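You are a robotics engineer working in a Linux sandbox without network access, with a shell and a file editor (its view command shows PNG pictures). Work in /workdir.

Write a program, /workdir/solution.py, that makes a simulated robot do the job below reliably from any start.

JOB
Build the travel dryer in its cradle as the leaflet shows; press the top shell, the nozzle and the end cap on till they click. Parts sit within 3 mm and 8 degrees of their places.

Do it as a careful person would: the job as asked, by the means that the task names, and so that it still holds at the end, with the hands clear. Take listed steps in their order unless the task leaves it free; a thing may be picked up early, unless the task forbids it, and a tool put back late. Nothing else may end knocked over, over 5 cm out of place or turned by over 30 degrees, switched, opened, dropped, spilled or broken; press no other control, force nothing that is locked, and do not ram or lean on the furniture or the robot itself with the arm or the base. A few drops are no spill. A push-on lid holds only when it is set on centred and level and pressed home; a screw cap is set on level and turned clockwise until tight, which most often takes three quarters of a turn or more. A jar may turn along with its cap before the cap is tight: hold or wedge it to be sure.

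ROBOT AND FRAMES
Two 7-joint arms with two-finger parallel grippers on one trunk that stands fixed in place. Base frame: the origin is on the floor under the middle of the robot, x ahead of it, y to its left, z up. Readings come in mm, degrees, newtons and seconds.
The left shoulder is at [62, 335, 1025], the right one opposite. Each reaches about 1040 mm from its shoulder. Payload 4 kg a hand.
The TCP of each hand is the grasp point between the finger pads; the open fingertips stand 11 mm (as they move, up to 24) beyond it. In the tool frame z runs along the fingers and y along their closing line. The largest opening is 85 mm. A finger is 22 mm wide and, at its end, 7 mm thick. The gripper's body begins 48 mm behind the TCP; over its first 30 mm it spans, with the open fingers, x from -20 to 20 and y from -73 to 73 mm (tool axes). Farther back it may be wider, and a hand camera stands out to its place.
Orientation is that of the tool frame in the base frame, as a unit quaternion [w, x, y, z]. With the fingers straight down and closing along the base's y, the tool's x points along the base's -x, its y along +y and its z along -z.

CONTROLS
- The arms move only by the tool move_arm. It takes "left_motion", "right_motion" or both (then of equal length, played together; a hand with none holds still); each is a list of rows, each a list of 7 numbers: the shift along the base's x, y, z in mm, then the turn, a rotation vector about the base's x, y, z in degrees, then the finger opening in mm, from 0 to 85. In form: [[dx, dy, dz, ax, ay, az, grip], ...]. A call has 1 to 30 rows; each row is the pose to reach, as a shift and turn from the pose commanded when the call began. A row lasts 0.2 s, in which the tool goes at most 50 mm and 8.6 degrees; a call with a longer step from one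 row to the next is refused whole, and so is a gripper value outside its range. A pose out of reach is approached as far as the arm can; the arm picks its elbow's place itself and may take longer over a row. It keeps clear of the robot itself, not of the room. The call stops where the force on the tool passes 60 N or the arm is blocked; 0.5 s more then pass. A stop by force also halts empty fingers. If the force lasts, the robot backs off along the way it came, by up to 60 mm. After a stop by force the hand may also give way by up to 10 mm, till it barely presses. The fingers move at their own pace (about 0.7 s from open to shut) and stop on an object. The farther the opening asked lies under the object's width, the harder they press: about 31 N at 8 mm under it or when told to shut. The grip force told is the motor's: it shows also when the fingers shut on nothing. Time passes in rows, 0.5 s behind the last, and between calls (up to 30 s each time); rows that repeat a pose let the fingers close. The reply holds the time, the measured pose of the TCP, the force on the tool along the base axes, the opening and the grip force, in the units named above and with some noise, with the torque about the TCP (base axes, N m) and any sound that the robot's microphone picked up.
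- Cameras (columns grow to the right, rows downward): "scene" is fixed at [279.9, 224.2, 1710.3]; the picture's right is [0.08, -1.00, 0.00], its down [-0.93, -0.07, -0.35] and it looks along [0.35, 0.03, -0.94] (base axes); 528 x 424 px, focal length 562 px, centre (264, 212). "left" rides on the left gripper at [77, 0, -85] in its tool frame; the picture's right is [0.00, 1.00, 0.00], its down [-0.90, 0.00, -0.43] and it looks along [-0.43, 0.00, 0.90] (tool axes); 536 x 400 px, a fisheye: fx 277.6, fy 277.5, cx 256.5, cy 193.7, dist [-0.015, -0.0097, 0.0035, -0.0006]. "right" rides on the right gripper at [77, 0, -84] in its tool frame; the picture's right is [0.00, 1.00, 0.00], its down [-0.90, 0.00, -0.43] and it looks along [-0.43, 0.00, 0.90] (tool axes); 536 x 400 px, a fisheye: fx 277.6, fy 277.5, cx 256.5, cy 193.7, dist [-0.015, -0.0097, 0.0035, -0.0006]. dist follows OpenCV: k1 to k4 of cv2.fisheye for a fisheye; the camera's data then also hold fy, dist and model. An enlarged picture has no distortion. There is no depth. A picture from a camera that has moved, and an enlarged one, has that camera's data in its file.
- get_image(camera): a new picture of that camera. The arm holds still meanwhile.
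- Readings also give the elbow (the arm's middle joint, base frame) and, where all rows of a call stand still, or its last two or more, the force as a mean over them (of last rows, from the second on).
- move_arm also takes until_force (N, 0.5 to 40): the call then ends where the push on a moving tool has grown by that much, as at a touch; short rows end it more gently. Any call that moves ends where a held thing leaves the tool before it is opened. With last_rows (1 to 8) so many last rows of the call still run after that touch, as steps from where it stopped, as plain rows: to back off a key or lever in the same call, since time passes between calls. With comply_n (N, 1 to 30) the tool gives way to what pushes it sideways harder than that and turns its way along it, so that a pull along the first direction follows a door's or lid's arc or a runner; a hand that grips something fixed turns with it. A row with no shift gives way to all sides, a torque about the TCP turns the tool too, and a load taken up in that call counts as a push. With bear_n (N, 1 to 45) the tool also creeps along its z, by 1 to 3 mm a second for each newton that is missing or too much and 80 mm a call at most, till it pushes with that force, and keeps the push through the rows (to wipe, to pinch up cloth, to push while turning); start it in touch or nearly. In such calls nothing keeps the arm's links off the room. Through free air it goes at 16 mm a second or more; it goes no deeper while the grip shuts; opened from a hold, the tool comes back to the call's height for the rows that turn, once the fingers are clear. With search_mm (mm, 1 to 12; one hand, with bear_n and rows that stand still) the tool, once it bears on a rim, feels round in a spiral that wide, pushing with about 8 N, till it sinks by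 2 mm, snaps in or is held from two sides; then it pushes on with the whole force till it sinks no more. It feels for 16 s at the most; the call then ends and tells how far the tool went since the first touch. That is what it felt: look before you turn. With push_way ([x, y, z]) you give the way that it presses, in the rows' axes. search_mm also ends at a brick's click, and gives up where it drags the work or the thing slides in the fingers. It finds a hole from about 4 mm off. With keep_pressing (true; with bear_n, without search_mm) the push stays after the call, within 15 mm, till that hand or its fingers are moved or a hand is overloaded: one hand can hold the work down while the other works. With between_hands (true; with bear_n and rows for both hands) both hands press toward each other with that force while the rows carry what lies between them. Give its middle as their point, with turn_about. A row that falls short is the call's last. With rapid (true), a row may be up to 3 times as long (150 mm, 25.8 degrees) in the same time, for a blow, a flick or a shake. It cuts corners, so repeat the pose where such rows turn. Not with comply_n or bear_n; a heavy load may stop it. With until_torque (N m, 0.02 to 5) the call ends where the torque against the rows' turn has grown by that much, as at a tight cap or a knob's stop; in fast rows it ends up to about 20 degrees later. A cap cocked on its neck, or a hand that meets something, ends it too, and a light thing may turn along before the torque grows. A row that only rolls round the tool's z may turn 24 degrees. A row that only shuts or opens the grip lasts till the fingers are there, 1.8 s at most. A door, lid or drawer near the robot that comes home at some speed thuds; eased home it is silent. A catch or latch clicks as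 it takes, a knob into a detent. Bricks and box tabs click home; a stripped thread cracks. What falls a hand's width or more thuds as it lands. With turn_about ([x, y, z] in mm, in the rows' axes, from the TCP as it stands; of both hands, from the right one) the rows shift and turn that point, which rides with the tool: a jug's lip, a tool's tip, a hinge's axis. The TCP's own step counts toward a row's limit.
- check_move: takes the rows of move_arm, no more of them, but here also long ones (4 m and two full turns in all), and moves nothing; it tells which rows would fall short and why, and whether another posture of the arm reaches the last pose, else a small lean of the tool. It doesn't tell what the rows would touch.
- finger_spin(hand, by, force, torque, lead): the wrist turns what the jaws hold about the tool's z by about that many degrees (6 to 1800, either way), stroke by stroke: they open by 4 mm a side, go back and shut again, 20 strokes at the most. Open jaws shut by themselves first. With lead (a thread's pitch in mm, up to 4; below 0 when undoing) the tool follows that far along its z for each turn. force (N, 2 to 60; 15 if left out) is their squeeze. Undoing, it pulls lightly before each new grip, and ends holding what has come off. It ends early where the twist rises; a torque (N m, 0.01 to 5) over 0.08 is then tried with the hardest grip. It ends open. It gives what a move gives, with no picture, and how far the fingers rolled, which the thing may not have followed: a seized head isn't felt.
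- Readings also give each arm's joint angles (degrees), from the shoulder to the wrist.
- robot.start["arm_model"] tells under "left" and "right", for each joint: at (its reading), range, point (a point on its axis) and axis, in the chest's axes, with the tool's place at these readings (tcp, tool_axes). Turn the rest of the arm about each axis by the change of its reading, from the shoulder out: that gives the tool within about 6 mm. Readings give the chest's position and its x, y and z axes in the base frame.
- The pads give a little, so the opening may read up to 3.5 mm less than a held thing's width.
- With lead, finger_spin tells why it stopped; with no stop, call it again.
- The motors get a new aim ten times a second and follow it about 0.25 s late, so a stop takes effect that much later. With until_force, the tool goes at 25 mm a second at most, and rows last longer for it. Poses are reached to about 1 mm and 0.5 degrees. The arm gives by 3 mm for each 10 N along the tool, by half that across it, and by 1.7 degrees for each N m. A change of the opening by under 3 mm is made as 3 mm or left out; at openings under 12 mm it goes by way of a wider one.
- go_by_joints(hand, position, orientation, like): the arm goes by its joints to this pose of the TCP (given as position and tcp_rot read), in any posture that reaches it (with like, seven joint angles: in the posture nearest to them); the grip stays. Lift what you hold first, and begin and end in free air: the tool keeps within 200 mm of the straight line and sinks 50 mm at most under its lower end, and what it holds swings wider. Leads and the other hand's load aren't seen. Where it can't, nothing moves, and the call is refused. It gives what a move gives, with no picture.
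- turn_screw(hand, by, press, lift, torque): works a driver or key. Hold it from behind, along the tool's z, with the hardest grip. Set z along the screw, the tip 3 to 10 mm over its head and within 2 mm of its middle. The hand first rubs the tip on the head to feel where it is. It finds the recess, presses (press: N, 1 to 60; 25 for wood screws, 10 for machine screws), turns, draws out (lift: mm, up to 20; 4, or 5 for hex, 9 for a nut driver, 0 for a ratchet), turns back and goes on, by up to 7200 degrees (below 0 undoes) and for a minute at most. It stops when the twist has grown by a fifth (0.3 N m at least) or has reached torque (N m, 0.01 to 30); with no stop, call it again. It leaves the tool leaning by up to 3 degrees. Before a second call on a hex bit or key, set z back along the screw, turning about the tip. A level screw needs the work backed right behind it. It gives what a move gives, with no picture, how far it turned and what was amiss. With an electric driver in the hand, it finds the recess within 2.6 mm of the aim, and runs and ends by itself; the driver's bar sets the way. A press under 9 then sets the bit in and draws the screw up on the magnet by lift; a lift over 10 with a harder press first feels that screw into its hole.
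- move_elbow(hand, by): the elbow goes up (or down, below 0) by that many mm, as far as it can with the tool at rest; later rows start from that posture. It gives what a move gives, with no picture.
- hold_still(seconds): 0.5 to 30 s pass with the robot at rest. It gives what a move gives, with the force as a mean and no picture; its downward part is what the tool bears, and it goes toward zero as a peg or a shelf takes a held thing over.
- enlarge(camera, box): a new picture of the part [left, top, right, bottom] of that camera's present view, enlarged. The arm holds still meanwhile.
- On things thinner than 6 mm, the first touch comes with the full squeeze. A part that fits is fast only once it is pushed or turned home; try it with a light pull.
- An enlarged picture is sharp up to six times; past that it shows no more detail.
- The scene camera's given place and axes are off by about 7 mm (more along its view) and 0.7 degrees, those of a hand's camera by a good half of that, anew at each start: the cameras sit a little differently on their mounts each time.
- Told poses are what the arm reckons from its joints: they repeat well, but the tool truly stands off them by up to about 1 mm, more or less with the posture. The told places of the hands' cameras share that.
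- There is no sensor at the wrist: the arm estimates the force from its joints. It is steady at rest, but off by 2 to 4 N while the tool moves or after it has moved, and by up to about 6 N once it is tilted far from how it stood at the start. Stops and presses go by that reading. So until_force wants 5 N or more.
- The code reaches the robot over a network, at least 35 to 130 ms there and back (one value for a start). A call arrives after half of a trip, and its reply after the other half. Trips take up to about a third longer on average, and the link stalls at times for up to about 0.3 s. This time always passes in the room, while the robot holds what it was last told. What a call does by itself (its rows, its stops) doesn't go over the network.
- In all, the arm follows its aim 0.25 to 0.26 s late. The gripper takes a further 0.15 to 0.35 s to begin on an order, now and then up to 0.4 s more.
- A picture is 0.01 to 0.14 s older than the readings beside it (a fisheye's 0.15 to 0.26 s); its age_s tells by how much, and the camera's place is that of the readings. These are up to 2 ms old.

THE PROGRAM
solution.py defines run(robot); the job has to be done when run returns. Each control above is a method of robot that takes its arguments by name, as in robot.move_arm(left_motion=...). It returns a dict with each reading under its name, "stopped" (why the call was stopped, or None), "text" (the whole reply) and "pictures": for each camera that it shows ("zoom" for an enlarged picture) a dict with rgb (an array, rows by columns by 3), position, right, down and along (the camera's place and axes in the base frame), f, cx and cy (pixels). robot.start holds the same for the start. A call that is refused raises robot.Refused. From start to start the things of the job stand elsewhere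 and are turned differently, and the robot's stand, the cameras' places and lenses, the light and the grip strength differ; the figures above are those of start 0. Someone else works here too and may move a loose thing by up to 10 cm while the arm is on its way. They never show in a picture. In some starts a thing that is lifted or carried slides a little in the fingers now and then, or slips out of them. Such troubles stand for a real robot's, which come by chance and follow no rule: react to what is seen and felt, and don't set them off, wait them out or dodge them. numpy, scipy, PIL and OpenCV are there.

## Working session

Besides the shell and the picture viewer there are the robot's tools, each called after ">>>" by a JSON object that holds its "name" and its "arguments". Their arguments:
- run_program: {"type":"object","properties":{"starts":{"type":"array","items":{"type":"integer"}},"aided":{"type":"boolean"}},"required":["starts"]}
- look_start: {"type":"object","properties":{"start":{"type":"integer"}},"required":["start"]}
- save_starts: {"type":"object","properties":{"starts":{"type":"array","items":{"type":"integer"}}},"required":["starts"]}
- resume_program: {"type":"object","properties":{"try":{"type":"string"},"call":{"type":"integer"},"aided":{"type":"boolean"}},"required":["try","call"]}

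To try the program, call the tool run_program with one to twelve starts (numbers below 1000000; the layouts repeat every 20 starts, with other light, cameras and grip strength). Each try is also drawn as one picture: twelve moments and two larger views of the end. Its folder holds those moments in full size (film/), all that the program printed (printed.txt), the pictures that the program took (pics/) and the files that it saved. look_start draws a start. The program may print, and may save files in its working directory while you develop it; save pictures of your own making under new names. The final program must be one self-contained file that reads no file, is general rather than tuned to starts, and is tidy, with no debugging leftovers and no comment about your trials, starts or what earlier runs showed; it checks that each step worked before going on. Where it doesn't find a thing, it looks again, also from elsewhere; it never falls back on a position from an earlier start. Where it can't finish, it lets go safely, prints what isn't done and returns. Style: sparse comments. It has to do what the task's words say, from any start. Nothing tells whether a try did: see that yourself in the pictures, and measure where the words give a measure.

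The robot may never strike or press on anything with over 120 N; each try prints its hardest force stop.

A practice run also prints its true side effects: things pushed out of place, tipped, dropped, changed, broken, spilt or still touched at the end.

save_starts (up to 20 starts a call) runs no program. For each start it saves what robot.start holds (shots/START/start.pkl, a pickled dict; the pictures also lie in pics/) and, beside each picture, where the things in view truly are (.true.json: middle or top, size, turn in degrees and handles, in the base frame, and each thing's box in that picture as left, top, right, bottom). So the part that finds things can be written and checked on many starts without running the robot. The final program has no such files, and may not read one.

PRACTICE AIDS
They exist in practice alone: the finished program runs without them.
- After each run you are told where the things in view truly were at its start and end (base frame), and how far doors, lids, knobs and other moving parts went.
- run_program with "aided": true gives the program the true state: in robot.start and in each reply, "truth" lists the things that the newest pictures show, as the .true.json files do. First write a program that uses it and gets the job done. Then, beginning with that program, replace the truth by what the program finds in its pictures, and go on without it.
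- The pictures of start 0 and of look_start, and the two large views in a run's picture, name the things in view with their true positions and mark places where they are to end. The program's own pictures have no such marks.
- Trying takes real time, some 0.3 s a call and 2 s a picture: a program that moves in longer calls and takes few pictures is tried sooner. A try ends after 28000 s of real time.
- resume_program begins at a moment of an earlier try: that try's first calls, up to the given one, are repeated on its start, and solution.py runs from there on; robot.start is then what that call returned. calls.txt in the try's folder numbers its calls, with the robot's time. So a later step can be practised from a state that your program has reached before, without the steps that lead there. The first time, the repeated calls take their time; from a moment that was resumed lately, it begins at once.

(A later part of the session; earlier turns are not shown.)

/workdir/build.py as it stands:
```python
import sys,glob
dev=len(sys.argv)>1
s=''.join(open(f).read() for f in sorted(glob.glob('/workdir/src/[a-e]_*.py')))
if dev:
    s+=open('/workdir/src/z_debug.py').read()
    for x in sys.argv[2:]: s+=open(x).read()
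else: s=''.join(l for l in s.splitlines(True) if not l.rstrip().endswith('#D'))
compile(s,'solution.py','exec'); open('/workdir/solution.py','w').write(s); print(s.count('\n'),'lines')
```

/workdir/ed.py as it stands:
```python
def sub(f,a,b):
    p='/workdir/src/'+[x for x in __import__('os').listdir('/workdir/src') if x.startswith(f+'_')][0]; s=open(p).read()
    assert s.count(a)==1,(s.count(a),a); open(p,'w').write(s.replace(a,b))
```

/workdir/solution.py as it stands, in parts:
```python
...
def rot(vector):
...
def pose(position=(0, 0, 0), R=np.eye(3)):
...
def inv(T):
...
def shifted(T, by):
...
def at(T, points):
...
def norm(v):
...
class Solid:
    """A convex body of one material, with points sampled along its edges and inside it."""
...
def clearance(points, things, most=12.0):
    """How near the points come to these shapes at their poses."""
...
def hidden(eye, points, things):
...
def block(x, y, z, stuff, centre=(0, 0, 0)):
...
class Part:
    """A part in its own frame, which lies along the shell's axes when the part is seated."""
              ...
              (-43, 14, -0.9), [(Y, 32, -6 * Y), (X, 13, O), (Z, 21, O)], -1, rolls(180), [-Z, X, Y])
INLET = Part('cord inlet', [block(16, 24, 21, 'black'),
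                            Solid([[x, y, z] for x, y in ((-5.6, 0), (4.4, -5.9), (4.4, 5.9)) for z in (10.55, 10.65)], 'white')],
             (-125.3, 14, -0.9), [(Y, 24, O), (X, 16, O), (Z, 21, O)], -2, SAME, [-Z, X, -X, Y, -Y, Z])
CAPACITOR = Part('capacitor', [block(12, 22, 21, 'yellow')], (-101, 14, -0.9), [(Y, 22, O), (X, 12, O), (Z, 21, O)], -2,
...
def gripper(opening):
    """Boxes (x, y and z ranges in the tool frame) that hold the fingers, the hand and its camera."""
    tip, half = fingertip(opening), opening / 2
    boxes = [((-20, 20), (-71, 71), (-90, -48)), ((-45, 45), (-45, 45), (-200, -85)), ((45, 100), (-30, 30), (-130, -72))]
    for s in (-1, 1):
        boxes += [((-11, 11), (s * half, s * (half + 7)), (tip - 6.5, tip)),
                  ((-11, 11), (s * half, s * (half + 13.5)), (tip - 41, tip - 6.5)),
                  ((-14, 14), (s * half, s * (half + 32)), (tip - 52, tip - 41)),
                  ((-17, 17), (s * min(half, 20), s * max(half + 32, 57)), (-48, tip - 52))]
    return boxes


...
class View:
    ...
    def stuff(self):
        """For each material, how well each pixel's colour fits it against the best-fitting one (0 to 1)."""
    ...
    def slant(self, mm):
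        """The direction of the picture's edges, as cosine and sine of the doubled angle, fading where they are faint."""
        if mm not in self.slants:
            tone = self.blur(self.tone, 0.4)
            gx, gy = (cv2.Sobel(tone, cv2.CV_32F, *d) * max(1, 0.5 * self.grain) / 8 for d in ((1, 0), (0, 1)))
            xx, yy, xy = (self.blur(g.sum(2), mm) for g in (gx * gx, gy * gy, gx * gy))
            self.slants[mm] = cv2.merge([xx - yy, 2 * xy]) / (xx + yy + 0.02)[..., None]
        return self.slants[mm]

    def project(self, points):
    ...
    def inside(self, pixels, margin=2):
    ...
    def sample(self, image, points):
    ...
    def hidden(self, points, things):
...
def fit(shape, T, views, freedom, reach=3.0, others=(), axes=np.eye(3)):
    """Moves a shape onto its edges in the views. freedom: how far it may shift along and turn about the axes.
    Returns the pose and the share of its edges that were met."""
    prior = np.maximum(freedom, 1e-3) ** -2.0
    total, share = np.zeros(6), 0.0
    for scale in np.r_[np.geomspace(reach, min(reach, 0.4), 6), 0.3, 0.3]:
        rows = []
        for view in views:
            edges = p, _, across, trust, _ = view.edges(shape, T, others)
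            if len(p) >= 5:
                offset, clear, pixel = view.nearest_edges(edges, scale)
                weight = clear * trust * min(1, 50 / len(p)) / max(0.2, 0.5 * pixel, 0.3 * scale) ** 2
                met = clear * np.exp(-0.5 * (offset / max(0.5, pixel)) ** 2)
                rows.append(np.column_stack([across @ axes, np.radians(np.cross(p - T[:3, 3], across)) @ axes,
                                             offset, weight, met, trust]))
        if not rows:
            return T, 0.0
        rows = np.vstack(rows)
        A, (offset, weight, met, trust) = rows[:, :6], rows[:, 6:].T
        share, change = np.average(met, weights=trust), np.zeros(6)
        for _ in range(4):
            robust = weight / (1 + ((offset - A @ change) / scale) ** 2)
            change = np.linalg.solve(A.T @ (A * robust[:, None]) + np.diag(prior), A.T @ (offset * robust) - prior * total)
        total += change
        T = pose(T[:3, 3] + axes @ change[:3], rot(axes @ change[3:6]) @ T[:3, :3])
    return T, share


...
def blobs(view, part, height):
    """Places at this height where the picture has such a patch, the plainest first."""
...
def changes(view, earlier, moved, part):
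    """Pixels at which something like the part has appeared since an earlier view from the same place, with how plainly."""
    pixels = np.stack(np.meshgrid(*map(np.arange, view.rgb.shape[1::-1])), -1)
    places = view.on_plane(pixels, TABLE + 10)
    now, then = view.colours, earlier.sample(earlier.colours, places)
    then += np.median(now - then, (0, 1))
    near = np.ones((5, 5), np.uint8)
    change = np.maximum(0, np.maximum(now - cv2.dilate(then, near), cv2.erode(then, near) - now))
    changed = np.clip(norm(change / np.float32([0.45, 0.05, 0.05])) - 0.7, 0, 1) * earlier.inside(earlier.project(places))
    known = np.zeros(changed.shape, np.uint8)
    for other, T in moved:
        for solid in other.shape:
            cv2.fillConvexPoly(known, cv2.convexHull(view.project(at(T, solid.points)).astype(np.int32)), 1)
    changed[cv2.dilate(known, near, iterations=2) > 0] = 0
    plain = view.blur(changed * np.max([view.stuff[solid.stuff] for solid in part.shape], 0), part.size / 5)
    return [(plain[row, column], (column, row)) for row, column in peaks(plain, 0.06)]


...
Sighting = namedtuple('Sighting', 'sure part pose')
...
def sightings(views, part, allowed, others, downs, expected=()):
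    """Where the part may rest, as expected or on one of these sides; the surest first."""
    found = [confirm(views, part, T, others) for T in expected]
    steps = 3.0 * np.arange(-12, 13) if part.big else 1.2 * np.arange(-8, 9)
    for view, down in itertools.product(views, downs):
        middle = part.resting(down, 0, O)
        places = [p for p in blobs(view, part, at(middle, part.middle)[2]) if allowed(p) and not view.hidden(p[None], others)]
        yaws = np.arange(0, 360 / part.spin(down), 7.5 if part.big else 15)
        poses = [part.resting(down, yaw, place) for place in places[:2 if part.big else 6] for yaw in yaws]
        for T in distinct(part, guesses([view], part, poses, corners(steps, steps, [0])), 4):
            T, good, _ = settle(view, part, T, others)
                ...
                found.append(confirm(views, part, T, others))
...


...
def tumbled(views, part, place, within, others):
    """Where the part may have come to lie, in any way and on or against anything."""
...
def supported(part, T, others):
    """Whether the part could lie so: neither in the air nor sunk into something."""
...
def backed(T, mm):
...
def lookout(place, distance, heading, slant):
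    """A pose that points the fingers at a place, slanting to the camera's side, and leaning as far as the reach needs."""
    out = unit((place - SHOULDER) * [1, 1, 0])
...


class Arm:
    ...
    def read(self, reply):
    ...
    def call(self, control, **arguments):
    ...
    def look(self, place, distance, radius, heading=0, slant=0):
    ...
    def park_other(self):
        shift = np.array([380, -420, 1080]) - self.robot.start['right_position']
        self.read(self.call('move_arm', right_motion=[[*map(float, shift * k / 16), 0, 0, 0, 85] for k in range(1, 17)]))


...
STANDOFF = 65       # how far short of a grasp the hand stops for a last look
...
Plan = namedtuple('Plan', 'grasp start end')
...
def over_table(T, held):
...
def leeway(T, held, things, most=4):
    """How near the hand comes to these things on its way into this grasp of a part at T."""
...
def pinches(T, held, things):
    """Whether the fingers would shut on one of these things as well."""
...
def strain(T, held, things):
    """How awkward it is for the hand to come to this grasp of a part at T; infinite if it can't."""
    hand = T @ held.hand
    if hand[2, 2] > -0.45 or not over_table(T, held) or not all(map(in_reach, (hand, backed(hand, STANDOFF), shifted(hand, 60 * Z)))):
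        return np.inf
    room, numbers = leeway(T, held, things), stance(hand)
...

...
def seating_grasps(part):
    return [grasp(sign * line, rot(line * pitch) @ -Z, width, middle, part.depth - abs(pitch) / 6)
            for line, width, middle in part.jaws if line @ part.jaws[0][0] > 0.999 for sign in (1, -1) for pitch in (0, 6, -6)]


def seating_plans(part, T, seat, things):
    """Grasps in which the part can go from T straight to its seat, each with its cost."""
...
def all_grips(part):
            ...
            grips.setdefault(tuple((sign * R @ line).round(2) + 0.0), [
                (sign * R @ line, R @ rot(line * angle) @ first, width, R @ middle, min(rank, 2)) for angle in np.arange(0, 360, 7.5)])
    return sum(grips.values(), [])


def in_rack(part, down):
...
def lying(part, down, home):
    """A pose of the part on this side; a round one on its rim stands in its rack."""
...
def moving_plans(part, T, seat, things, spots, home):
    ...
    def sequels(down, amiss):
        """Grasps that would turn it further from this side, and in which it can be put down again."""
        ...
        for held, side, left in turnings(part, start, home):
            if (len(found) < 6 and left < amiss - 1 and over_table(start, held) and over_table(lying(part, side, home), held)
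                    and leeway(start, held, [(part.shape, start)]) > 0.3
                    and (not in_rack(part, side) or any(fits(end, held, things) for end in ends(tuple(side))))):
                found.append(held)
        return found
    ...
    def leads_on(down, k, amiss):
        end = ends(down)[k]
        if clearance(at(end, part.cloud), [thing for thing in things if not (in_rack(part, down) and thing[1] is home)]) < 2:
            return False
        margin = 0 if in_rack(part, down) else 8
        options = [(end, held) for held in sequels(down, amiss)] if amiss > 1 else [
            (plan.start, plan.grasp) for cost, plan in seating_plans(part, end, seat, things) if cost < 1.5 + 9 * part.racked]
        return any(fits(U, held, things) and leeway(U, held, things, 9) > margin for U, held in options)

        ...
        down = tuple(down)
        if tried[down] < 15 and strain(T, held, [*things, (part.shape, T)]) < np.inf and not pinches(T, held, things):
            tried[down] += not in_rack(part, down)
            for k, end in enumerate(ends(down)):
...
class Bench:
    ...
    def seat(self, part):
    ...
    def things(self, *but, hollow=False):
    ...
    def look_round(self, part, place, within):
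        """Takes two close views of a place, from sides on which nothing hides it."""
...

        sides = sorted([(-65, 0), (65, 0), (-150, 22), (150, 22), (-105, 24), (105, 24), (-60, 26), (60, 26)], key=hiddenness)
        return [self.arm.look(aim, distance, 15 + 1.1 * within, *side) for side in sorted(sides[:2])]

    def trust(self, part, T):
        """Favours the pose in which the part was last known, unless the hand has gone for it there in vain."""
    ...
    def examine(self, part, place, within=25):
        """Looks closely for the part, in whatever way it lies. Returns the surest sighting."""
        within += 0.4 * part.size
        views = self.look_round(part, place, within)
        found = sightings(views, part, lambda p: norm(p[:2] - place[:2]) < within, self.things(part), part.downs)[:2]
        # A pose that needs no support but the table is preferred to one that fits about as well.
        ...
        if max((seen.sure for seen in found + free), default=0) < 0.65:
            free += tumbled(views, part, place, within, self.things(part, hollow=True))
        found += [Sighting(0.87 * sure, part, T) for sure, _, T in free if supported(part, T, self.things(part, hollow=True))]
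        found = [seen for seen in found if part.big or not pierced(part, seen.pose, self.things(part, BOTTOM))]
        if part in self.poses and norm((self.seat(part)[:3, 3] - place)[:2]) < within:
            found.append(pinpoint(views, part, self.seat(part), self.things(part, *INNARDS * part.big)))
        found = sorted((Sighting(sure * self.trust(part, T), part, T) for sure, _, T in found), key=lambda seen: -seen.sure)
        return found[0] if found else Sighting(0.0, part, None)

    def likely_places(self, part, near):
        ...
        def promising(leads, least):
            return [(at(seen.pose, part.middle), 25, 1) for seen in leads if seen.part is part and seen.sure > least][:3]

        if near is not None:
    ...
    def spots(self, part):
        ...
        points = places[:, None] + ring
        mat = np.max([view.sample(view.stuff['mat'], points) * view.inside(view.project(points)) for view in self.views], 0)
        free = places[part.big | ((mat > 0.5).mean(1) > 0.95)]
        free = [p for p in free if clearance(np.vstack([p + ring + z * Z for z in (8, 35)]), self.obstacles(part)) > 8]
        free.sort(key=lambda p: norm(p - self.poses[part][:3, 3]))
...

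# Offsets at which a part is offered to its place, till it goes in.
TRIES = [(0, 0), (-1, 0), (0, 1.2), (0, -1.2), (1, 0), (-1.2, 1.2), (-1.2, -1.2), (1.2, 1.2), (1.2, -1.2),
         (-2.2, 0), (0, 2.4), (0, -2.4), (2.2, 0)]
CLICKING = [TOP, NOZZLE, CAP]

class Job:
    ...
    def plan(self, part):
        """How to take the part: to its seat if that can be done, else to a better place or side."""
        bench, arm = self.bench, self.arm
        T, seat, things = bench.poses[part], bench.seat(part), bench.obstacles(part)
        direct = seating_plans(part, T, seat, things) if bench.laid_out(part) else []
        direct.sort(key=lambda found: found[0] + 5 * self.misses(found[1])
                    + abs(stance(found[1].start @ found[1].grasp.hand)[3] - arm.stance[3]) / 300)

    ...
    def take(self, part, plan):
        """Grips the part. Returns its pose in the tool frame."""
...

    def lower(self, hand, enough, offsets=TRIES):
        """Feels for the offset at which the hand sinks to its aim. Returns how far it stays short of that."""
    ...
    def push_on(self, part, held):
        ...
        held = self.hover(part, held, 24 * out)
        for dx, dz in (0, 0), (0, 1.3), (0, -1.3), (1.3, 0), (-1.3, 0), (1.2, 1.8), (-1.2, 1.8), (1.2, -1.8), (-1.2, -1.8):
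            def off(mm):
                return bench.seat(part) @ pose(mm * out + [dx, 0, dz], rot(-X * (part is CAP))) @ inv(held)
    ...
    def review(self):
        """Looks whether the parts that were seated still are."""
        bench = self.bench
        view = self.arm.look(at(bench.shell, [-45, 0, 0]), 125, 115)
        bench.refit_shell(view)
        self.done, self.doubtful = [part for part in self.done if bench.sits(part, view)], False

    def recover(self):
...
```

```bash
cd /workdir && python3 - <<'E'
from ed import sub
sub('a','''INLET = Part('cord inlet', [block(16, 24, 21, 'black'),
                            Solid([[x, y, z] for x, y in ((-5.6, 0), (4.4, -5.9), (4.4, 5.9)) for z in (10.55, 10.65)], 'white')],
''','''ARROW = Solid([[x, y, z] for x, y in ((-5.6, 0), (4.4, -5.9), (4.4, 5.9)) for z in (10.55, 10.65)], 'white')
INLET = Part('cord inlet', [block(16, 24, 21, 'black'), ARROW],
''')
sub('a','''    boxes = [((-20, 20), (-71, 71), (-90, -48)), ((-45, 45), (-45, 45), (-200, -85)), ((45, 100), (-30, 30), (-130, -72))]
''','''    boxes = [((-20, 20), (-71, 71), (-90, -48)), ((-45, 45), (-45, 45), (-200, -85)),
             ((45, 100), (-30, 30), (-130, -72))]
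''')
sub('b',"The direction of the picture's edges, as cosine and sine of the doubled angle, fading where they are faint.","The direction of the picture's edges, as cosine and sine of the doubled angle; faint ones fade.")
sub('b','''            change = np.linalg.solve(A.T @ (A * robust[:, None]) + np.diag(prior), A.T @ (offset * robust) - prior * total)
''','''            change = np.linalg.solve(A.T @ (A * robust[:, None]) + np.diag(prior),
                                     A.T @ (offset * robust) - prior * total)
''')
sub('b',"Pixels at which something like the part has appeared since an earlier view from the same place, with how plainly.","Pixels at which something like the part has appeared since an earlier view from there, with how plainly.")
sub('b','''    changed = np.clip(norm(change / np.float32([0.45, 0.05, 0.05])) - 0.7, 0, 1) * earlier.inside(earlier.project(places))
''','''    changed = np.clip(norm(change / np.float32([0.45, 0.05, 0.05])) - 0.7, 0, 1)
    changed[~earlier.inside(earlier.project(places))] = 0
''')
sub('b','''        places = [p for p in blobs(view, part, at(middle, part.middle)[2]) if allowed(p) and not view.hidden(p[None], others)]
''','''        places = [p for p in blobs(view, part, at(middle, part.middle)[2])
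                  if allowed(p) and not view.hidden(p[None], others)]
''')
sub('c',"A pose that points the fingers at a place, slanting to the camera's side, and leaning as far as the reach needs.","A pose that points the fingers at a place, slanting to the camera's side and leaning as the reach needs.")
sub('c','''        self.read(self.call('move_arm', right_motion=[[*map(float, shift * k / 16), 0, 0, 0, 85] for k in range(1, 17)]))
''','''        rows = [[*map(float, shift * k / 16), 0, 0, 0, 85] for k in range(1, 17)]
        self.read(self.call('move_arm', right_motion=rows))
''')
sub('d','''    if hand[2, 2] > -0.45 or not over_table(T, held) or not all(map(in_reach, (hand, backed(hand, STANDOFF), shifted(hand, 60 * Z)))):
''','''    path = hand, backed(hand, STANDOFF), shifted(hand, 60 * Z)
    if hand[2, 2] > -0.45 or not over_table(T, held) or not all(map(in_reach, path)):
''')
sub('d','''            for line, width, middle in part.jaws if line @ part.jaws[0][0] > 0.999 for sign in (1, -1) for pitch in (0, 6, -6)]
''','''            for line, width, middle in part.jaws if line @ part.jaws[0][0] > 0.999
            for sign in (1, -1) for pitch in (0, 6, -6)]
''')
sub('d','''                (sign * R @ line, R @ rot(line * angle) @ first, width, R @ middle, min(rank, 2)) for angle in np.arange(0, 360, 7.5)])
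''','''                (sign * R @ line, R @ rot(line * angle) @ first, width, R @ middle, min(rank, 2))
                for angle in np.arange(0, 360, 7.5)])
''')
sub('d','''            if (len(found) < 6 and left < amiss - 1 and over_table(start, held) and over_table(lying(part, side, home), held)
                    and leeway(start, held, [(part.shape, start)]) > 0.3
''','''            if (len(found) < 6 and left < amiss - 1
                    and over_table(start, held) and over_table(lying(part, side, home), held)
                    and leeway(start, held, [(part.shape, start)]) > 0.3
''')
sub('d','''        if clearance(at(end, part.cloud), [thing for thing in things if not (in_rack(part, down) and thing[1] is home)]) < 2:
''','''        foreign = [thing for thing in things if not (in_rack(part, down) and thing[1] is home)]
        if clearance(at(end, part.cloud), foreign) < 2:
''')
sub('d','''        options = [(end, held) for held in sequels(down, amiss)] if amiss > 1 else [
            (plan.start, plan.grasp) for cost, plan in seating_plans(part, end, seat, things) if cost < 1.5 + 9 * part.racked]
''','''        if amiss > 1:
            options = [(end, held) for held in sequels(down, amiss)]
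        else:
            options = [(plan.start, plan.grasp) for cost, plan in seating_plans(part, end, seat, things)
                       if cost < 1.5 + 9 * part.racked]
''')
sub('e','''        sides = sorted([(-65, 0), (65, 0), (-150, 22), (150, 22), (-105, 24), (105, 24), (-60, 26), (60, 26)], key=hiddenness)
        return [self.arm.look(aim, distance, 15 + 1.1 * within, *side) for side in sorted(sides[:2])]
''','''        sides = [(-65, 0), (65, 0), (-150, 22), (150, 22), (-105, 24), (105, 24), (-60, 26), (60, 26)]
        sides.sort(key=hiddenness)
        return [self.arm.look(aim, distance, 15 + 1.1 * within, *side) for side in sorted(sides[:2])]
''')
sub('e','''        within += 0.4 * part.size
        views = self.look_round(part, place, within)
''','''        within += 0.4 * part.size
        views, supports = self.look_round(part, place, within), self.things(part, hollow=True)
''')
sub('e','''            free += tumbled(views, part, place, within, self.things(part, hollow=True))
        found += [Sighting(0.87 * sure, part, T) for sure, _, T in free if supported(part, T, self.things(part, hollow=True))]
''','''            free += tumbled(views, part, place, within, supports)
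        found += [Sighting(0.87 * sure, part, T) for sure, _, T in free if supported(part, T, supports)]
''')
sub('e','''        found = sorted((Sighting(sure * self.trust(part, T), part, T) for sure, _, T in found), key=lambda seen: -seen.sure)
''','''        found = [Sighting(sure * self.trust(part, T), part, T) for sure, _, T in found]
        found.sort(key=lambda seen: -seen.sure)
''')
sub('e','''            return [(at(seen.pose, part.middle), 25, 1) for seen in leads if seen.part is part and seen.sure > least][:3]
''','''            return [(at(T, part.middle), 25, 1) for sure, other, T in leads if other is part and sure > least][:3]
''')
sub('e','''        mat = np.max([view.sample(view.stuff['mat'], points) * view.inside(view.project(points)) for view in self.views], 0)
''','''        mat = np.max([view.sample(view.stuff['mat'], points) * view.inside(view.project(points))
                      for view in self.views], 0)
''')
sub('e','''        for dx, dz in (0, 0), (0, 1.3), (0, -1.3), (1.3, 0), (-1.3, 0), (1.2, 1.8), (-1.2, 1.8), (1.2, -1.8), (-1.2, -1.8):
''','''        for dx, dz in END_OFFSETS:
''')
sub('e','''# Offsets at which a part is offered to its place, till it goes in.
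TRIES = [(0, 0), (-1, 0), (0, 1.2), (0, -1.2), (1, 0), (-1.2, 1.2), (-1.2, -1.2), (1.2, 1.2), (1.2, -1.2),
         (-2.2, 0), (0, 2.4), (0, -2.4), (2.2, 0)]
''','''# Offsets at which a part is offered to its place till it goes in, and at which an end piece is offered to the barrel.
OFFSETS = [(0, 0), (-1, 0), (0, 1.2), (0, -1.2), (1, 0), (-1.2, 1.2), (-1.2, -1.2), (1.2, 1.2), (1.2, -1.2),
           (-2.2, 0), (0, 2.4), (0, -2.4), (2.2, 0)]
END_OFFSETS = [(0, 0), (0, 1.3), (0, -1.3), (1.3, 0), (-1.3, 0), (1.2, 1.8), (-1.2, 1.8), (1.2, -1.8), (-1.2, -1.8)]
''')
sub('e','offsets=TRIES','offsets=OFFSETS')
sub('e','''        bench, arm = self.bench, self.arm
        grasp = next(g for g in seating_grasps(part) if g.hand[1, 0] * part.seat[1] > 0)
        along = (inv(bench.seat(part)) @ bench.poses[part])[1, 3]
        held = self.take(part, Plan(grasp, bench.seat(part) @ pose(along * Y), None))
''','''        bench = self.bench
        grip = next(g for g in seating_grasps(part) if g.hand[1, 0] * part.seat[1] > 0)
        along = (inv(bench.seat(part)) @ bench.poses[part])[1, 3]
        held = self.take(part, Plan(grip, bench.seat(part) @ pose(along * Y), None))
''')
sub('d','''        if tried[down] < 15 and strain(T, held, [*things, (part.shape, T)]) < np.inf and not pinches(T, held, things):
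''','''        if tried[down] < 15 and strain(T, held, [*things, (part.shape, T)]) < np.inf and not pinches(T, held, things):
''')
E
python3 build.py && awk 'length>120' solution.py | wc -l; grep -n -E "#D|note\(|trace\(|keep\(|open\(|truth|pickle" solution.py; grep -n "#" solution.py | cut -c1-170; cp -r src src_064; cp solution.py final_064.py
```

```text
1729 lines
0
717:    return 1.0 if (np.trace(R[:3, :3]) > 2.8 if part.racked else part.upright(T)) else 0.88
19:# ---------------------------------------------------------------- poses
73:# ---------------------------------------------------------------- shapes
198:    seat: tuple                 # in the shell's frame
199:    jaws: list                  # ways to hold it: closing line, width, middle; the first is the one for seating
200:    depth: float                # how far the fingertips then pass that middle
201:    alike: list                 # turns that leave it the same
202:    downs: list                 # sides it can lie on, the proper one first
203:    rack: tuple = ()            # what a round part stands in: boxes as half width, y range and height
204:    raised: float = 0.0         # how far over the table it rests
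299:# In the shell's frame: the bottom shell as a hollow trough, the cradle, and the room that other things take up.
332:# ---------------------------------------------------------------- vision
334:# Mean and spread of log brightness, log red/green and log blue/green, all against the mat's colour.
350:# Points on edges: place, direction, the way out across the edge, how far to trust it, the material if it is an outline.
640:        # One view tells little of the distance; it lies on the table or on its low rails.
743:# ---------------------------------------------------------------- the arm
904:# ---------------------------------------------------------------- planning
906:PLAY = 8            # how much wider than a part the fingers come down round it
907:STANDOFF = 65       # how far short of a grasp the hand stops for a last look
909:# The hand's pose in the part's frame, and the width between its pads.
911:# The part's pose at the start and the end; it has no end if it is to be seated.
970:        # An end piece is held with the camera on its far side, from where the shell is seen too.
1123:# ---------------------------------------------------------------- the bench
1257:        # A pose that needs no support but the table is preferred to one that fits about as well.
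1331:        # Nothing can lie below its seat, so such a reading only shows that heights are hard to see.
1350:# ---------------------------------------------------------------- the job
1352:# Offsets at which a part is offered to its place till it goes in, and at which an end piece is offered to the barrel.
1382:                # It goes back the way it came, held well above the seam, so that what is under it can be seen to.
1491:        # It may have slid down between the pads, which doesn't show on the discs, seen edge on.
1563:            # Under the nozzle's push the dryer rides up in its cradle and turns; the hand turns along.
1615:            # Its two sides look much alike; if it doesn't even start onto the barrel, it is the wrong way round.
```

>>> {"name": "run_program", "arguments": {"starts": [412,413,414,415,416,417,418,419,420,421,422,423]}}

```text
start 412: the program ran to its end; ended at 550 s after 399 calls; force stops 0; side effects: none; picture: runs/064_start412/film.png
truly, at the start (base frame, mm): heater middle [796.0, 409.0, 760.0], turned -176.0 degrees; fan motor middle [760.0, 506.0, 760.0], turned -97.0 degrees; mouth grille middle [682.0, 420.0, 761.0], turned 0.0 degrees; intake screen middle [682.0, 500.0, 764.0], turned 0.0 degrees; cold shot button middle [554.0, 236.0, 750.0], turned 66.0 degrees; switch block middle [578.0, 84.0, 750.0], turned 167.0 degrees; capacitor middle [684.0, -3.0, 750.0], turned -129.0 degrees; cord inlet middle [739.0, -22.0, 750.0], turned -161.0 degrees; top shell middle [730.0, 98.0, 763.0], turned -90.0 degrees; slim nozzle middle [596.0, 410.0, 766.0], turned 90.0 degrees; end cap middle [595.0, 511.0, 769.0], turned 180.0 degrees; square lotion bottle middle [708.0, -483.0, 779.0],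 turned -82.0 degrees; little funnel middle [703.0, -416.0, 762.0], turned -90.0 degrees; kit caddy middle [738.0, -621.0, 754.0], turned -90.0 degrees; square spray bottle middle [788.0, -483.0, 779.0], turned -82.0 degrees; square shampoo bottle middle [788.0, -416.0, 779.0], turned -82.0 degrees
truly, at the end (base frame, mm): heater middle [743.0, 271.0, 786.0], turned -103.0 degrees; fan motor middle [743.0, 318.0, 786.0], turned -105.0 degrees; mouth grille middle [743.0, 239.0, 786.0], turned -37.0 degrees; intake screen middle [743.0, 347.0, 786.0], turned 1.0 degrees; cold shot button middle [700.0, 300.0, 785.0], turned -90.0 degrees; switch block middle [671.0, 300.0, 785.0], turned -90.0 degrees; capacitor middle [641.0, 306.0, 785.0], turned -89.0 degrees; cord inlet middle [618.0, 306.0, 785.0], turned -89.0 degrees; top shell middle [690.0, 293.0, 801.0], turned -90.0 degrees; slim nozzle middle [744.0, 206.0, 786.0], turned -161.0 degrees; end cap middle [743.0, 366.0, 786.0], turned 178.0 degrees; bottom shell middle [690.0, 293.0, 771.0], turned -90.0 degrees; travel dryer leaflet middle [941.0, 306.0, 873.0], turned -90.0 degrees; little funnel middle [703.0, -416.0, 762.0], turned -90.0 degrees; new fan middle [668.0, -53.0, 752.0], turned -90.0 degrees

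start 413: the program ran to its end; ended at 456 s after 341 calls; force stops 0; side effects: none; picture: runs/064_start413/film.png
truly, at the start (base frame, mm): heater middle [780.0, 356.0, 760.0], turned -177.0 degrees; fan motor middle [772.0, 461.0, 760.0], turned -101.0 degrees; mouth grille middle [682.0, 370.0, 761.0], turned 0.0 degrees; intake screen middle [682.0, 450.0, 764.0], turned 0.0 degrees; cold shot button middle [564.0, 286.0, 750.0], turned -124.0 degrees; switch block middle [588.0, 77.0, 750.0], turned -46.0 degrees; capacitor middle [569.0, 196.0, 750.0], turned 32.0 degrees; cord inlet middle [618.0, -59.0, 750.0], turned -25.0 degrees; top shell middle [711.0, 70.0, 763.0], turned -89.0 degrees; slim nozzle middle [596.0, 360.0, 766.0], turned 90.0 degrees; end cap middle [595.0, 461.0, 769.0], turned 180.0 degrees; new fan middle [668.0, -103.0, 752.0], turned -90.0 degrees; filter cap middle [728.0, -238.0, 884.0], turned -25.0 degrees
truly, at the end (base frame, mm): heater middle [743.0, 221.0, 786.0], turned -104.0 degrees; fan motor middle [743.0, 268.0, 786.0], turned -99.0 degrees; mouth grille middle [743.0, 189.0, 786.0], turned -13.0 degrees; intake screen middle [743.0, 296.0, 786.0], turned -1.0 degrees; cold shot button middle [700.0, 250.0, 785.0], turned -91.0 degrees; switch block middle [672.0, 250.0, 785.0], turned -90.0 degrees; capacitor middle [642.0, 256.0, 785.0], turned 90.0 degrees; cord inlet middle [619.0, 256.0, 785.0], turned -90.0 degrees; top shell middle [690.0, 242.0, 801.0], turned -90.0 degrees; slim nozzle middle [743.0, 156.0, 785.0], turned 147.0 degrees; end cap middle [743.0, 316.0, 786.0], turned 178.0 degrees; bottom shell middle [690.0, 242.0, 771.0], turned -90.0 degrees; travel dryer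 leaflet middle [937.0, 230.0, 873.0], turned -93.0 degrees; filter cap middle [728.0, -238.0, 884.0], turned -25.0 degrees; new fan middle [668.0, -103.0, 752.0], turned -90.0 degrees

start 414: the program ran to its end; ended at 505 s after 390 calls; force stops 0; side effects: none; picture: runs/064_start414/film.png
truly, at the start (base frame, mm): heater middle [747.0, 439.0, 760.0], turned -173.0 degrees; fan motor middle [767.0, 526.0, 760.0], turned -134.0 degrees; mouth grille middle [682.0, 420.0, 761.0], turned 0.0 degrees; intake screen middle [682.0, 500.0, 764.0], turned 0.0 degrees; cold shot button middle [553.0, 35.0, 750.0], turned -74.0 degrees; switch block middle [554.0, 231.0, 750.0], turned -173.0 degrees; capacitor middle [801.0, 278.0, 750.0], turned -8.0 degrees; cord inlet middle [600.0, -56.0, 750.0], turned -142.0 degrees; top shell middle [730.0, 102.0, 763.0], turned -94.0 degrees; slim nozzle middle [596.0, 410.0, 766.0], turned 90.0 degrees; end cap middle [595.0, 511.0, 769.0], turned 180.0 degrees; bottom shell middle [690.0, 293.0, 771.0], turned -90.0 degrees
truly, at the end (base frame, mm): heater middle [744.0, 271.0, 786.0], turned -77.0 degrees; fan motor middle [743.0, 318.0, 786.0], turned -89.0 degrees; intake screen middle [743.0, 347.0, 786.0], turned 0.0 degrees; cold shot button middle [700.0, 300.0, 785.0], turned -90.0 degrees; switch block middle [672.0, 300.0, 785.0], turned -90.0 degrees; cord inlet middle [618.0, 307.0, 785.0], turned -90.0 degrees; top shell middle [690.0, 292.0, 801.0], turned -90.0 degrees; slim nozzle middle [743.0, 206.0, 785.0], turned -179.0 degrees; end cap middle [743.0, 366.0, 786.0], turned 179.0 degrees; bottom shell middle [690.0, 292.0, 771.0], turned -90.0 degrees; travel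 dryer leaflet middle [935.0, 295.0, 873.0], turned -90.0 degrees; little funnel middle [703.0, -416.0, 762.0], turned -90.0 degrees; new fan middle [668.0, -53.0, 752.0], turned -90.0 degrees
mouth grille: it does not go into its place; trying again

start 415: the program ran to its end; ended at 404 s after 305 calls; force stops 0; side effects: none; picture: runs/064_start415/film.png
truly, at the start (base frame, mm): heater middle [777.0, 379.0, 760.0], turned -153.0 degrees; fan motor middle [794.0, 458.0, 760.0], turned -81.0 degrees; mouth grille middle [682.0, 370.0, 761.0], turned 0.0 degrees; intake screen middle [682.0, 450.0, 764.0], turned 0.0 degrees; cold shot button middle [569.0, 157.0, 750.0], turned -120.0 degrees; switch block middle [568.0, 43.0, 750.0], turned -56.0 degrees; capacitor middle [689.0, 486.0, 750.0], turned -138.0 degrees; cord inlet middle [544.0, 105.0, 750.0], turned -178.0 degrees; top shell middle [715.0, 43.0, 763.0], turned -96.0 degrees; slim nozzle middle [596.0, 360.0, 766.0], turned 90.0 degrees; end cap middle [595.0, 461.0, 769.0], turned 180.0 degrees
truly, at the end (base frame, mm): heater middle [743.0, 221.0, 786.0], turned -105.0 degrees; fan motor middle [743.0, 268.0, 786.0], turned -102.0 degrees; mouth grille middle [743.0, 190.0, 786.0], turned 0.0 degrees; intake screen middle [743.0, 297.0, 786.0], turned -2.0 degrees; cold shot button middle [700.0, 251.0, 785.0], turned -90.0 degrees; switch block middle [671.0, 251.0, 785.0], turned -90.0 degrees; capacitor middle [641.0, 257.0, 785.0], turned -90.0 degrees; cord inlet middle [618.0, 256.0, 785.0], turned -90.0 degrees; top shell middle [690.0, 243.0, 801.0], turned -90.0 degrees; slim nozzle middle [743.0, 157.0, 785.0], turned 171.0 degrees; end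 cap middle [743.0, 316.0, 786.0], turned 179.0 degrees; bottom shell middle [690.0, 243.0, 771.0], turned -90.0 degrees; travel dryer leaflet middle [935.0, 205.0, 873.0], turned -89.0 degrees; filter cap middle [728.0, -238.0, 884.0], turned -25.0 degrees; new fan middle [668.0, -103.0, 752.0], turned -90.0 degrees

start 416: the program ran to its end; ended at 690 s after 519 calls; force stops 0; side effects: none; picture: runs/064_start416/film.png
truly, at the start (base frame, mm): heater middle [775.0, 432.0, 760.0], turned 169.0 degrees; fan motor middle [702.0, 543.0, 760.0], turned -114.0 degrees; mouth grille middle [682.0, 420.0, 761.0], turned 0.0 degrees; intake screen middle [682.0, 500.0, 764.0], turned 0.0 degrees; cold shot button middle [604.0, 101.0, 750.0], turned 122.0 degrees; switch block middle [553.0, 175.0, 750.0], turned 63.0 degrees; capacitor middle [563.0, 57.0, 750.0], turned -112.0 degrees; cord inlet middle [795.0, -10.0, 750.0], turned 140.0 degrees; top shell middle [730.0, 98.0, 763.0], turned -90.0 degrees; slim nozzle middle [596.0, 410.0, 766.0], turned 90.0 degrees; end cap middle [595.0, 511.0, 769.0], turned 180.0 degrees; square lotion bottle middle [708.0, -483.0, 779.0], turned -82.0 degrees; little funnel middle [703.0, -416.0, 762.0], turned -90.0 degrees; kit caddy middle [738.0, -621.0, 754.0], turned -90.0 degrees; square spray bottle middle [788.0, -483.0, 779.0], turned -82.0 degrees; square shampoo bottle middle [788.0, -416.0, 779.0], turned -82.0 degrees
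truly, at the end (base frame, mm): heater middle [743.0, 272.0, 786.0], turned -124.0 degrees; fan motor middle [743.0, 319.0, 786.0], turned -95.0 degrees; mouth grille middle [743.0, 240.0, 786.0], turned -170.0 degrees; intake screen middle [743.0, 348.0, 786.0], turned 0.0 degrees; cold shot button middle [700.0, 301.0, 785.0], turned -90.0 degrees; switch block middle [671.0, 301.0, 785.0], turned -89.0 degrees; capacitor middle [642.0, 307.0, 785.0], turned -91.0 degrees; cord inlet middle [618.0, 306.0, 785.0], turned -90.0 degrees; top shell middle [690.0, 293.0, 801.0], turned -90.0 degrees; slim nozzle middle [743.0, 207.0, 786.0], turned 166.0 degrees; end cap middle [743.0, 366.0, 786.0], turned -180.0 degrees; bottom shell middle [690.0, 293.0, 771.0], turned -90.0 degrees; travel dryer leaflet middle [926.0, 289.0, 873.0], turned -89.0 degrees; little funnel middle [703.0, -416.0, 762.0], turned -90.0 degrees; new fan middle [668.0, -53.0, 752.0], turned -90.0 degrees
cold shot button: it slipped from the fingers; trying again
end cap: it slipped from the fingers; trying again

start 417: the program ran to its end; ended at 467 s after 347 calls; force stops 0; side effects: none; picture: runs/064_start417/film.png
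truly, at the start (base frame, mm): heater middle [776.0, 407.0, 760.0], turned -174.0 degrees; fan motor middle [748.0, 513.0, 760.0], turned -109.0 degrees; mouth grille middle [682.0, 420.0, 761.0], turned 0.0 degrees; intake screen middle [682.0, 500.0, 764.0], turned 0.0 degrees; cold shot button middle [577.0, 315.0, 750.0], turned -89.0 degrees; switch block middle [569.0, 230.0, 750.0], turned 105.0 degrees; capacitor middle [717.0, 448.0, 750.0], turned 174.0 degrees; cord inlet middle [558.0, 94.0, 750.0], turned -162.0 degrees; top shell middle [677.0, 88.0, 761.0], turned -89.0 degrees; slim nozzle middle [596.0, 410.0, 766.0], turned 90.0 degrees; end cap middle [595.0, 511.0, 769.0], turned 180.0 degrees; filter cap middle [728.0, -188.0, 884.0], turned -25.0 degrees
truly, at the end (base frame, mm): heater middle [743.0, 270.0, 786.0], turned -87.0 degrees; fan motor middle [743.0, 318.0, 786.0], turned -87.0 degrees; mouth grille middle [743.0, 239.0, 786.0], turned 0.0 degrees; intake screen middle [743.0, 346.0, 786.0], turned -1.0 degrees; cold shot button middle [700.0, 300.0, 785.0], turned -91.0 degrees; switch block middle [671.0, 299.0, 785.0], turned -90.0 degrees; capacitor middle [642.0, 306.0, 785.0], turned 90.0 degrees; cord inlet middle [618.0, 306.0, 785.0], turned -90.0 degrees; top shell middle [690.0, 292.0, 801.0], turned -90.0 degrees; slim nozzle middle [743.0, 206.0, 785.0], turned 162.0 degrees; end cap middle [743.0, 366.0, 786.0], turned 179.0 degrees; bottom shell middle [690.0, 292.0, 771.0], turned -90.0 degrees; travel dryer leaflet middle [933.0, 301.0, 873.0], turned -88.0 degrees; new fan middle [668.0, -53.0, 752.0], turned -90.0 degrees; little funnel middle [703.0, -416.0, 762.0], turned -90.0 degrees
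capacitor: it slipped from the fingers; trying again

start 418: the program ran to its end; ended at 421 s after 318 calls; force stops 0; side effects: none; picture: runs/064_start418/film.png
truly, at the start (base frame, mm): heater middle [789.0, 465.0, 760.0], turned -162.0 degrees; fan motor middle [760.0, 575.0, 760.0], turned -89.0 degrees; mouth grille middle [682.0, 470.0, 761.0], turned 0.0 degrees; intake screen middle [682.0, 550.0, 764.0], turned 0.0 degrees; cold shot button middle [806.0, 388.0, 750.0], turned -115.0 degrees; switch block middle [599.0, 14.0, 750.0], turned -150.0 degrees; capacitor middle [559.0, 308.0, 750.0], turned 88.0 degrees; cord inlet middle [567.0, 233.0, 750.0], turned -95.0 degrees; top shell middle [723.0, 139.0, 763.0], turned -87.0 degrees; slim nozzle middle [596.0, 460.0, 766.0], turned 90.0 degrees; end cap middle [595.0, 561.0, 769.0], turned 180.0 degrees; new fan middle [668.0, -3.0, 752.0], turned -90.0 degrees; filter cap middle [728.0, -138.0, 884.0], turned -25.0 degrees; blow-dryer body middle [750.0, -92.0, 813.0], turned -25.0 degrees
truly, at the end (base frame, mm): heater middle [743.0, 322.0, 786.0], turned -43.0 degrees; fan motor middle [744.0, 369.0, 786.0], turned -71.0 degrees; mouth grille middle [743.0, 289.0, 786.0], turned -8.0 degrees; intake screen middle [743.0, 397.0, 786.0], turned 0.0 degrees; cold shot button middle [700.0, 349.0, 785.0], turned -90.0 degrees; switch block middle [671.0, 349.0, 785.0], turned -90.0 degrees; capacitor middle [642.0, 356.0, 785.0], turned 90.0 degrees; cord inlet middle [618.0, 356.0, 785.0], turned -91.0 degrees; top shell middle [690.0, 342.0, 801.0], turned -90.0 degrees; slim nozzle middle [744.0, 255.0, 785.0], turned 106.0 degrees; end cap middle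 [743.0, 416.0, 786.0], turned 179.0 degrees; bottom shell middle [690.0, 342.0, 771.0], turned -90.0 degrees; travel dryer leaflet middle [937.0, 343.0, 873.0], turned -90.0 degrees; new fan middle [668.0, -3.0, 752.0], turned -90.0 degrees; square lotion bottle middle [708.0, -433.0, 779.0], turned -82.0 degrees

start 419: the program ran to its end; ended at 776 s after 524 calls; force stops 0; side effects: none; picture: runs/064_start419/film.png
truly, at the start (base frame, mm): heater middle [763.0, 409.0, 760.0], turned -174.0 degrees; fan motor middle [761.0, 521.0, 760.0], turned -140.0 degrees; mouth grille middle [682.0, 420.0, 761.0], turned 0.0 degrees; intake screen middle [682.0, 500.0, 764.0], turned 0.0 degrees; cold shot button middle [576.0, 327.0, 750.0], turned 91.0 degrees; switch block middle [580.0, 52.0, 750.0], turned 84.0 degrees; capacitor middle [558.0, -28.0, 750.0], turned 180.0 degrees; cord inlet middle [584.0, 100.0, 750.0], turned 126.0 degrees; top shell middle [706.0, 79.0, 763.0], turned 85.0 degrees; slim nozzle middle [596.0, 410.0, 766.0], turned 90.0 degrees; end cap middle [595.0, 511.0, 769.0], turned 180.0 degrees; new fan middle [668.0, -53.0, 752.0], turned -90.0 degrees; bottom shell middle [690.0, 293.0, 771.0], turned -90.0 degrees; filter cap middle [728.0, -188.0, 884.0], turned -25.0 degrees; lint basket middle [728.0, -188.0, 883.0], turned -90.0 degrees
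truly, at the end (base frame, mm): heater middle [743.0, 271.0, 786.0], turned -94.0 degrees; fan motor middle [744.0, 318.0, 786.0], turned 180.0 degrees; mouth grille middle [743.0, 239.0, 786.0], turned -2.0 degrees; intake screen middle [743.0, 347.0, 786.0], turned -6.0 degrees; cold shot button middle [700.0, 300.0, 785.0], turned -89.0 degrees; switch block middle [671.0, 300.0, 785.0], turned -90.0 degrees; capacitor middle [641.0, 306.0, 785.0], turned -90.0 degrees; cord inlet middle [618.0, 306.0, 785.0], turned -90.0 degrees; top shell middle [690.0, 292.0, 801.0], turned -90.0 degrees; slim nozzle middle [743.0, 206.0, 786.0], turned 137.0 degrees; end cap middle [743.0, 366.0, 786.0], turned 178.0 degrees; bottom shell middle [690.0, 292.0, 771.0], turned -90.0 degrees; travel dryer leaflet middle [931.0, 315.0, 873.0], turned -91.0 degrees; new fan middle [668.0, -53.0, 752.0], turned -90.0 degrees; little funnel middle [703.0, -416.0, 762.0], turned -90.0 degrees
heater: it is not between the fingers as it should be; trying again
fan motor: it slipped from the fingers; trying again
fan motor: it slipped from the fingers; trying again
cold shot button: it slipped from the fingers; trying again
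cold shot button: it slipped from the fingers; trying again

start 420: the program ran to its end; ended at 567 s after 445 calls; force stops 0; side effects: none; picture: runs/064_start420/film.png
truly, at the start (base frame, mm): heater middle [750.0, 412.0, 760.0], turned -168.0 degrees; fan motor middle [773.0, 499.0, 760.0], turned -85.0 degrees; mouth grille middle [682.0, 420.0, 761.0], turned 0.0 degrees; intake screen middle [682.0, 500.0, 764.0], turned 0.0 degrees; cold shot button middle [608.0, -9.0, 750.0], turned -133.0 degrees; switch block middle [567.0, 216.0, 750.0], turned 95.0 degrees; capacitor middle [568.0, 270.0, 750.0], turned -33.0 degrees; cord inlet middle [803.0, 296.0, 750.0], turned 40.0 degrees; top shell middle [713.0, 110.0, 763.0], turned -100.0 degrees; slim nozzle middle [596.0, 410.0, 766.0], turned 90.0 degrees; end cap middle [595.0, 511.0, 769.0], turned 180.0 degrees; bottom shell middle [690.0, 293.0, 771.0], turned -90.0 degrees; new fan middle [668.0, -53.0, 752.0], turned -90.0 degrees; filter cap middle [728.0, -188.0, 884.0], turned -25.0 degrees
truly, at the end (base frame, mm): heater middle [744.0, 271.0, 786.0], turned -57.0 degrees; fan motor middle [744.0, 318.0, 786.0], turned -88.0 degrees; mouth grille middle [743.0, 239.0, 786.0], turned 0.0 degrees; intake screen middle [743.0, 346.0, 786.0], turned 0.0 degrees; cold shot button middle [700.0, 300.0, 785.0], turned -90.0 degrees; switch block middle [672.0, 300.0, 785.0], turned -91.0 degrees; capacitor middle [642.0, 306.0, 785.0], turned -90.0 degrees; top shell middle [690.0, 292.0, 801.0], turned -90.0 degrees; slim nozzle middle [743.0, 206.0, 786.0], turned 10.0 degrees; end cap middle [743.0, 366.0, 786.0], turned 179.0 degrees; bottom shell middle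 [690.0, 292.0, 771.0], turned -90.0 degrees; travel dryer leaflet middle [933.0, 301.0, 873.0], turned -90.0 degrees; little funnel middle [703.0, -416.0, 762.0], turned -90.0 degrees; new fan middle [668.0, -53.0, 752.0], turned -90.0 degrees

start 421: the program ran to its end; ended at 420 s after 306 calls; force stops 0; side effects: none; picture: runs/064_start421/film.png
truly, at the start (base frame, mm): heater middle [756.0, 403.0, 760.0], turned -159.0 degrees; fan motor middle [790.0, 475.0, 760.0], turned -79.0 degrees; mouth grille middle [682.0, 370.0, 761.0], turned 0.0 degrees; intake screen middle [682.0, 450.0, 764.0], turned 0.0 degrees; cold shot button middle [615.0, -80.0, 750.0], turned -176.0 degrees; switch block middle [559.0, 145.0, 750.0], turned 84.0 degrees; capacitor middle [620.0, -14.0, 750.0], turned -62.0 degrees; cord inlet middle [583.0, 61.0, 750.0], turned 150.0 degrees; top shell middle [730.0, 48.0, 763.0], turned -90.0 degrees; slim nozzle middle [596.0, 360.0, 766.0], turned 90.0 degrees; end cap middle [595.0, 461.0, 769.0], turned 180.0 degrees; filter cap middle [728.0, -238.0, 884.0], turned -25.0 degrees; lint basket middle [728.0, -238.0, 883.0], turned -90.0 degrees; new fan middle [668.0, -103.0, 752.0], turned -90.0 degrees; blow-dryer body middle [749.0, -192.0, 813.0], turned -25.0 degrees; bottom shell middle [690.0, 243.0, 771.0], turned -90.0 degrees
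truly, at the end (base frame, mm): heater middle [743.0, 221.0, 786.0], turned -75.0 degrees; fan motor middle [744.0, 268.0, 786.0], turned -89.0 degrees; mouth grille middle [743.0, 190.0, 786.0], turned -6.0 degrees; intake screen middle [743.0, 297.0, 786.0], turned -1.0 degrees; cold shot button middle [700.0, 250.0, 785.0], turned -90.0 degrees; switch block middle [671.0, 250.0, 785.0], turned -90.0 degrees; capacitor middle [642.0, 256.0, 785.0], turned -90.0 degrees; cord inlet middle [619.0, 256.0, 785.0], turned -90.0 degrees; top shell middle [690.0, 242.0, 801.0], turned -90.0 degrees; slim nozzle middle [743.0, 156.0, 786.0], turned -15.0 degrees; end cap middle [743.0, 316.0, 786.0], turned 179.0 degrees; bottom shell middle [690.0, 242.0, 771.0], turned -90.0 degrees; travel dryer leaflet middle [940.0, 261.0, 873.0], turned -91.0 degrees; filter cap middle [728.0, -238.0, 884.0], turned -25.0 degrees; lint basket middle [728.0, -238.0, 883.0], turned -90.0 degrees; new fan middle [668.0, -103.0, 752.0], turned -90.0 degrees

start 422: the program ran to its end; ended at 2158 s after 921 calls; force stops 0; side effects: none; picture: runs/064_start422/film.png
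truly, at the start (base frame, mm): heater middle [757.0, 365.0, 760.0], turned 176.0 degrees; fan motor middle [825.0, 482.0, 760.0], turned -107.0 degrees; mouth grille middle [682.0, 370.0, 761.0], turned 0.0 degrees; intake screen middle [682.0, 450.0, 764.0], turned 0.0 degrees; cold shot button middle [579.0, -29.0, 750.0], turned -77.0 degrees; switch block middle [570.0, 87.0, 750.0], turned 125.0 degrees; capacitor middle [554.0, 234.0, 750.0], turned 53.0 degrees; cord inlet middle [818.0, 235.0, 750.0], turned -66.0 degrees; top shell middle [731.0, 69.0, 763.0], turned -86.0 degrees; slim nozzle middle [596.0, 360.0, 766.0], turned 90.0 degrees; end cap middle [595.0, 461.0, 769.0], turned 180.0 degrees
truly, at the end (base frame, mm): heater middle [743.0, 221.0, 786.0], turned -90.0 degrees; fan motor middle [744.0, 268.0, 786.0], turned 180.0 degrees; mouth grille middle [743.0, 190.0, 786.0], turned -1.0 degrees; intake screen middle [743.0, 297.0, 786.0], turned -164.0 degrees; cold shot button middle [700.0, 249.0, 785.0], turned -90.0 degrees; switch block middle [672.0, 250.0, 785.0], turned -90.0 degrees; capacitor middle [642.0, 256.0, 785.0], turned 89.0 degrees; cord inlet middle [619.0, 256.0, 785.0], turned -90.0 degrees; top shell middle [690.0, 242.0, 801.0], turned -90.0 degrees; slim nozzle middle [743.0, 157.0, 785.0], turned 2.0 degrees; end cap middle [743.0, 316.0, 786.0], turned 179.0 degrees; bottom shell middle [690.0, 242.0, 771.0], turned -90.0 degrees; travel dryer leaflet middle [943.0, 224.0, 873.0], turned -90.0 degrees; filter cap middle [728.0, -238.0, 884.0], turned -25.0 degrees; lint basket middle [728.0, -238.0, 883.0], turned -90.0 degrees; new fan middle [668.0, -103.0, 752.0], turned -90.0 degrees
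fan motor: it does not sit in its place; trying again
fan motor: it does not sit in its place; trying again
fan motor: the hand has no way to take it; trying again
fan motor: it is not between the fingers as it should be; trying again
fan motor: the hand has no way to take it; trying again
fan motor: it is not between the fingers as it should be; trying again
fan motor: it slipped from the fingers; trying again
fan motor: it slipped from the fingers; trying again
switch block: it is not between the fingers as it should be; trying again

start 423: the program ran to its end; ended at 406 s after 310 calls; force stops 0; side effects: none; picture: runs/064_start423/film.png
truly, at the start (base frame, mm): heater middle [766.0, 425.0, 760.0], turned 152.0 degrees; fan motor middle [830.0, 521.0, 760.0], turned -130.0 degrees; mouth grille middle [682.0, 420.0, 761.0], turned 0.0 degrees; intake screen middle [682.0, 500.0, 764.0], turned 0.0 degrees; cold shot button middle [623.0, 182.0, 750.0], turned -84.0 degrees; switch block middle [568.0, 178.0, 750.0], turned 60.0 degrees; capacitor middle [593.0, 11.0, 750.0], turned -13.0 degrees; cord inlet middle [562.0, 288.0, 750.0], turned 100.0 degrees; top shell middle [730.0, 98.0, 763.0], turned -90.0 degrees; slim nozzle middle [596.0, 410.0, 766.0], turned 90.0 degrees; end cap middle [595.0, 511.0, 769.0], turned 180.0 degrees; new fan middle [668.0, -53.0, 752.0], turned -90.0 degrees; filter cap middle [728.0, -188.0, 884.0], turned -25.0 degrees
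truly, at the end (base frame, mm): heater middle [743.0, 271.0, 786.0], turned -91.0 degrees; fan motor middle [743.0, 318.0, 786.0], turned -96.0 degrees; mouth grille middle [743.0, 239.0, 786.0], turned -166.0 degrees; intake screen middle [743.0, 346.0, 785.0], turned -11.0 degrees; cold shot button middle [700.0, 299.0, 785.0], turned -90.0 degrees; switch block middle [671.0, 299.0, 785.0], turned -90.0 degrees; capacitor middle [641.0, 306.0, 785.0], turned 90.0 degrees; cord inlet middle [618.0, 307.0, 785.0], turned -90.0 degrees; top shell middle [690.0, 292.0, 801.0], turned -90.0 degrees; slim nozzle middle [744.0, 206.0, 786.0], turned -159.0 degrees; end cap middle [743.0, 366.0, 786.0], turned 178.0 degrees; bottom shell middle [690.0, 292.0, 771.0], turned -90.0 degrees; travel dryer leaflet middle [939.0, 255.0, 873.0], turned -91.0 degrees; new fan middle [668.0, -53.0, 752.0], turned -90.0 degrees; little funnel middle [703.0, -416.0, 762.0], turned -90.0 degrees
```

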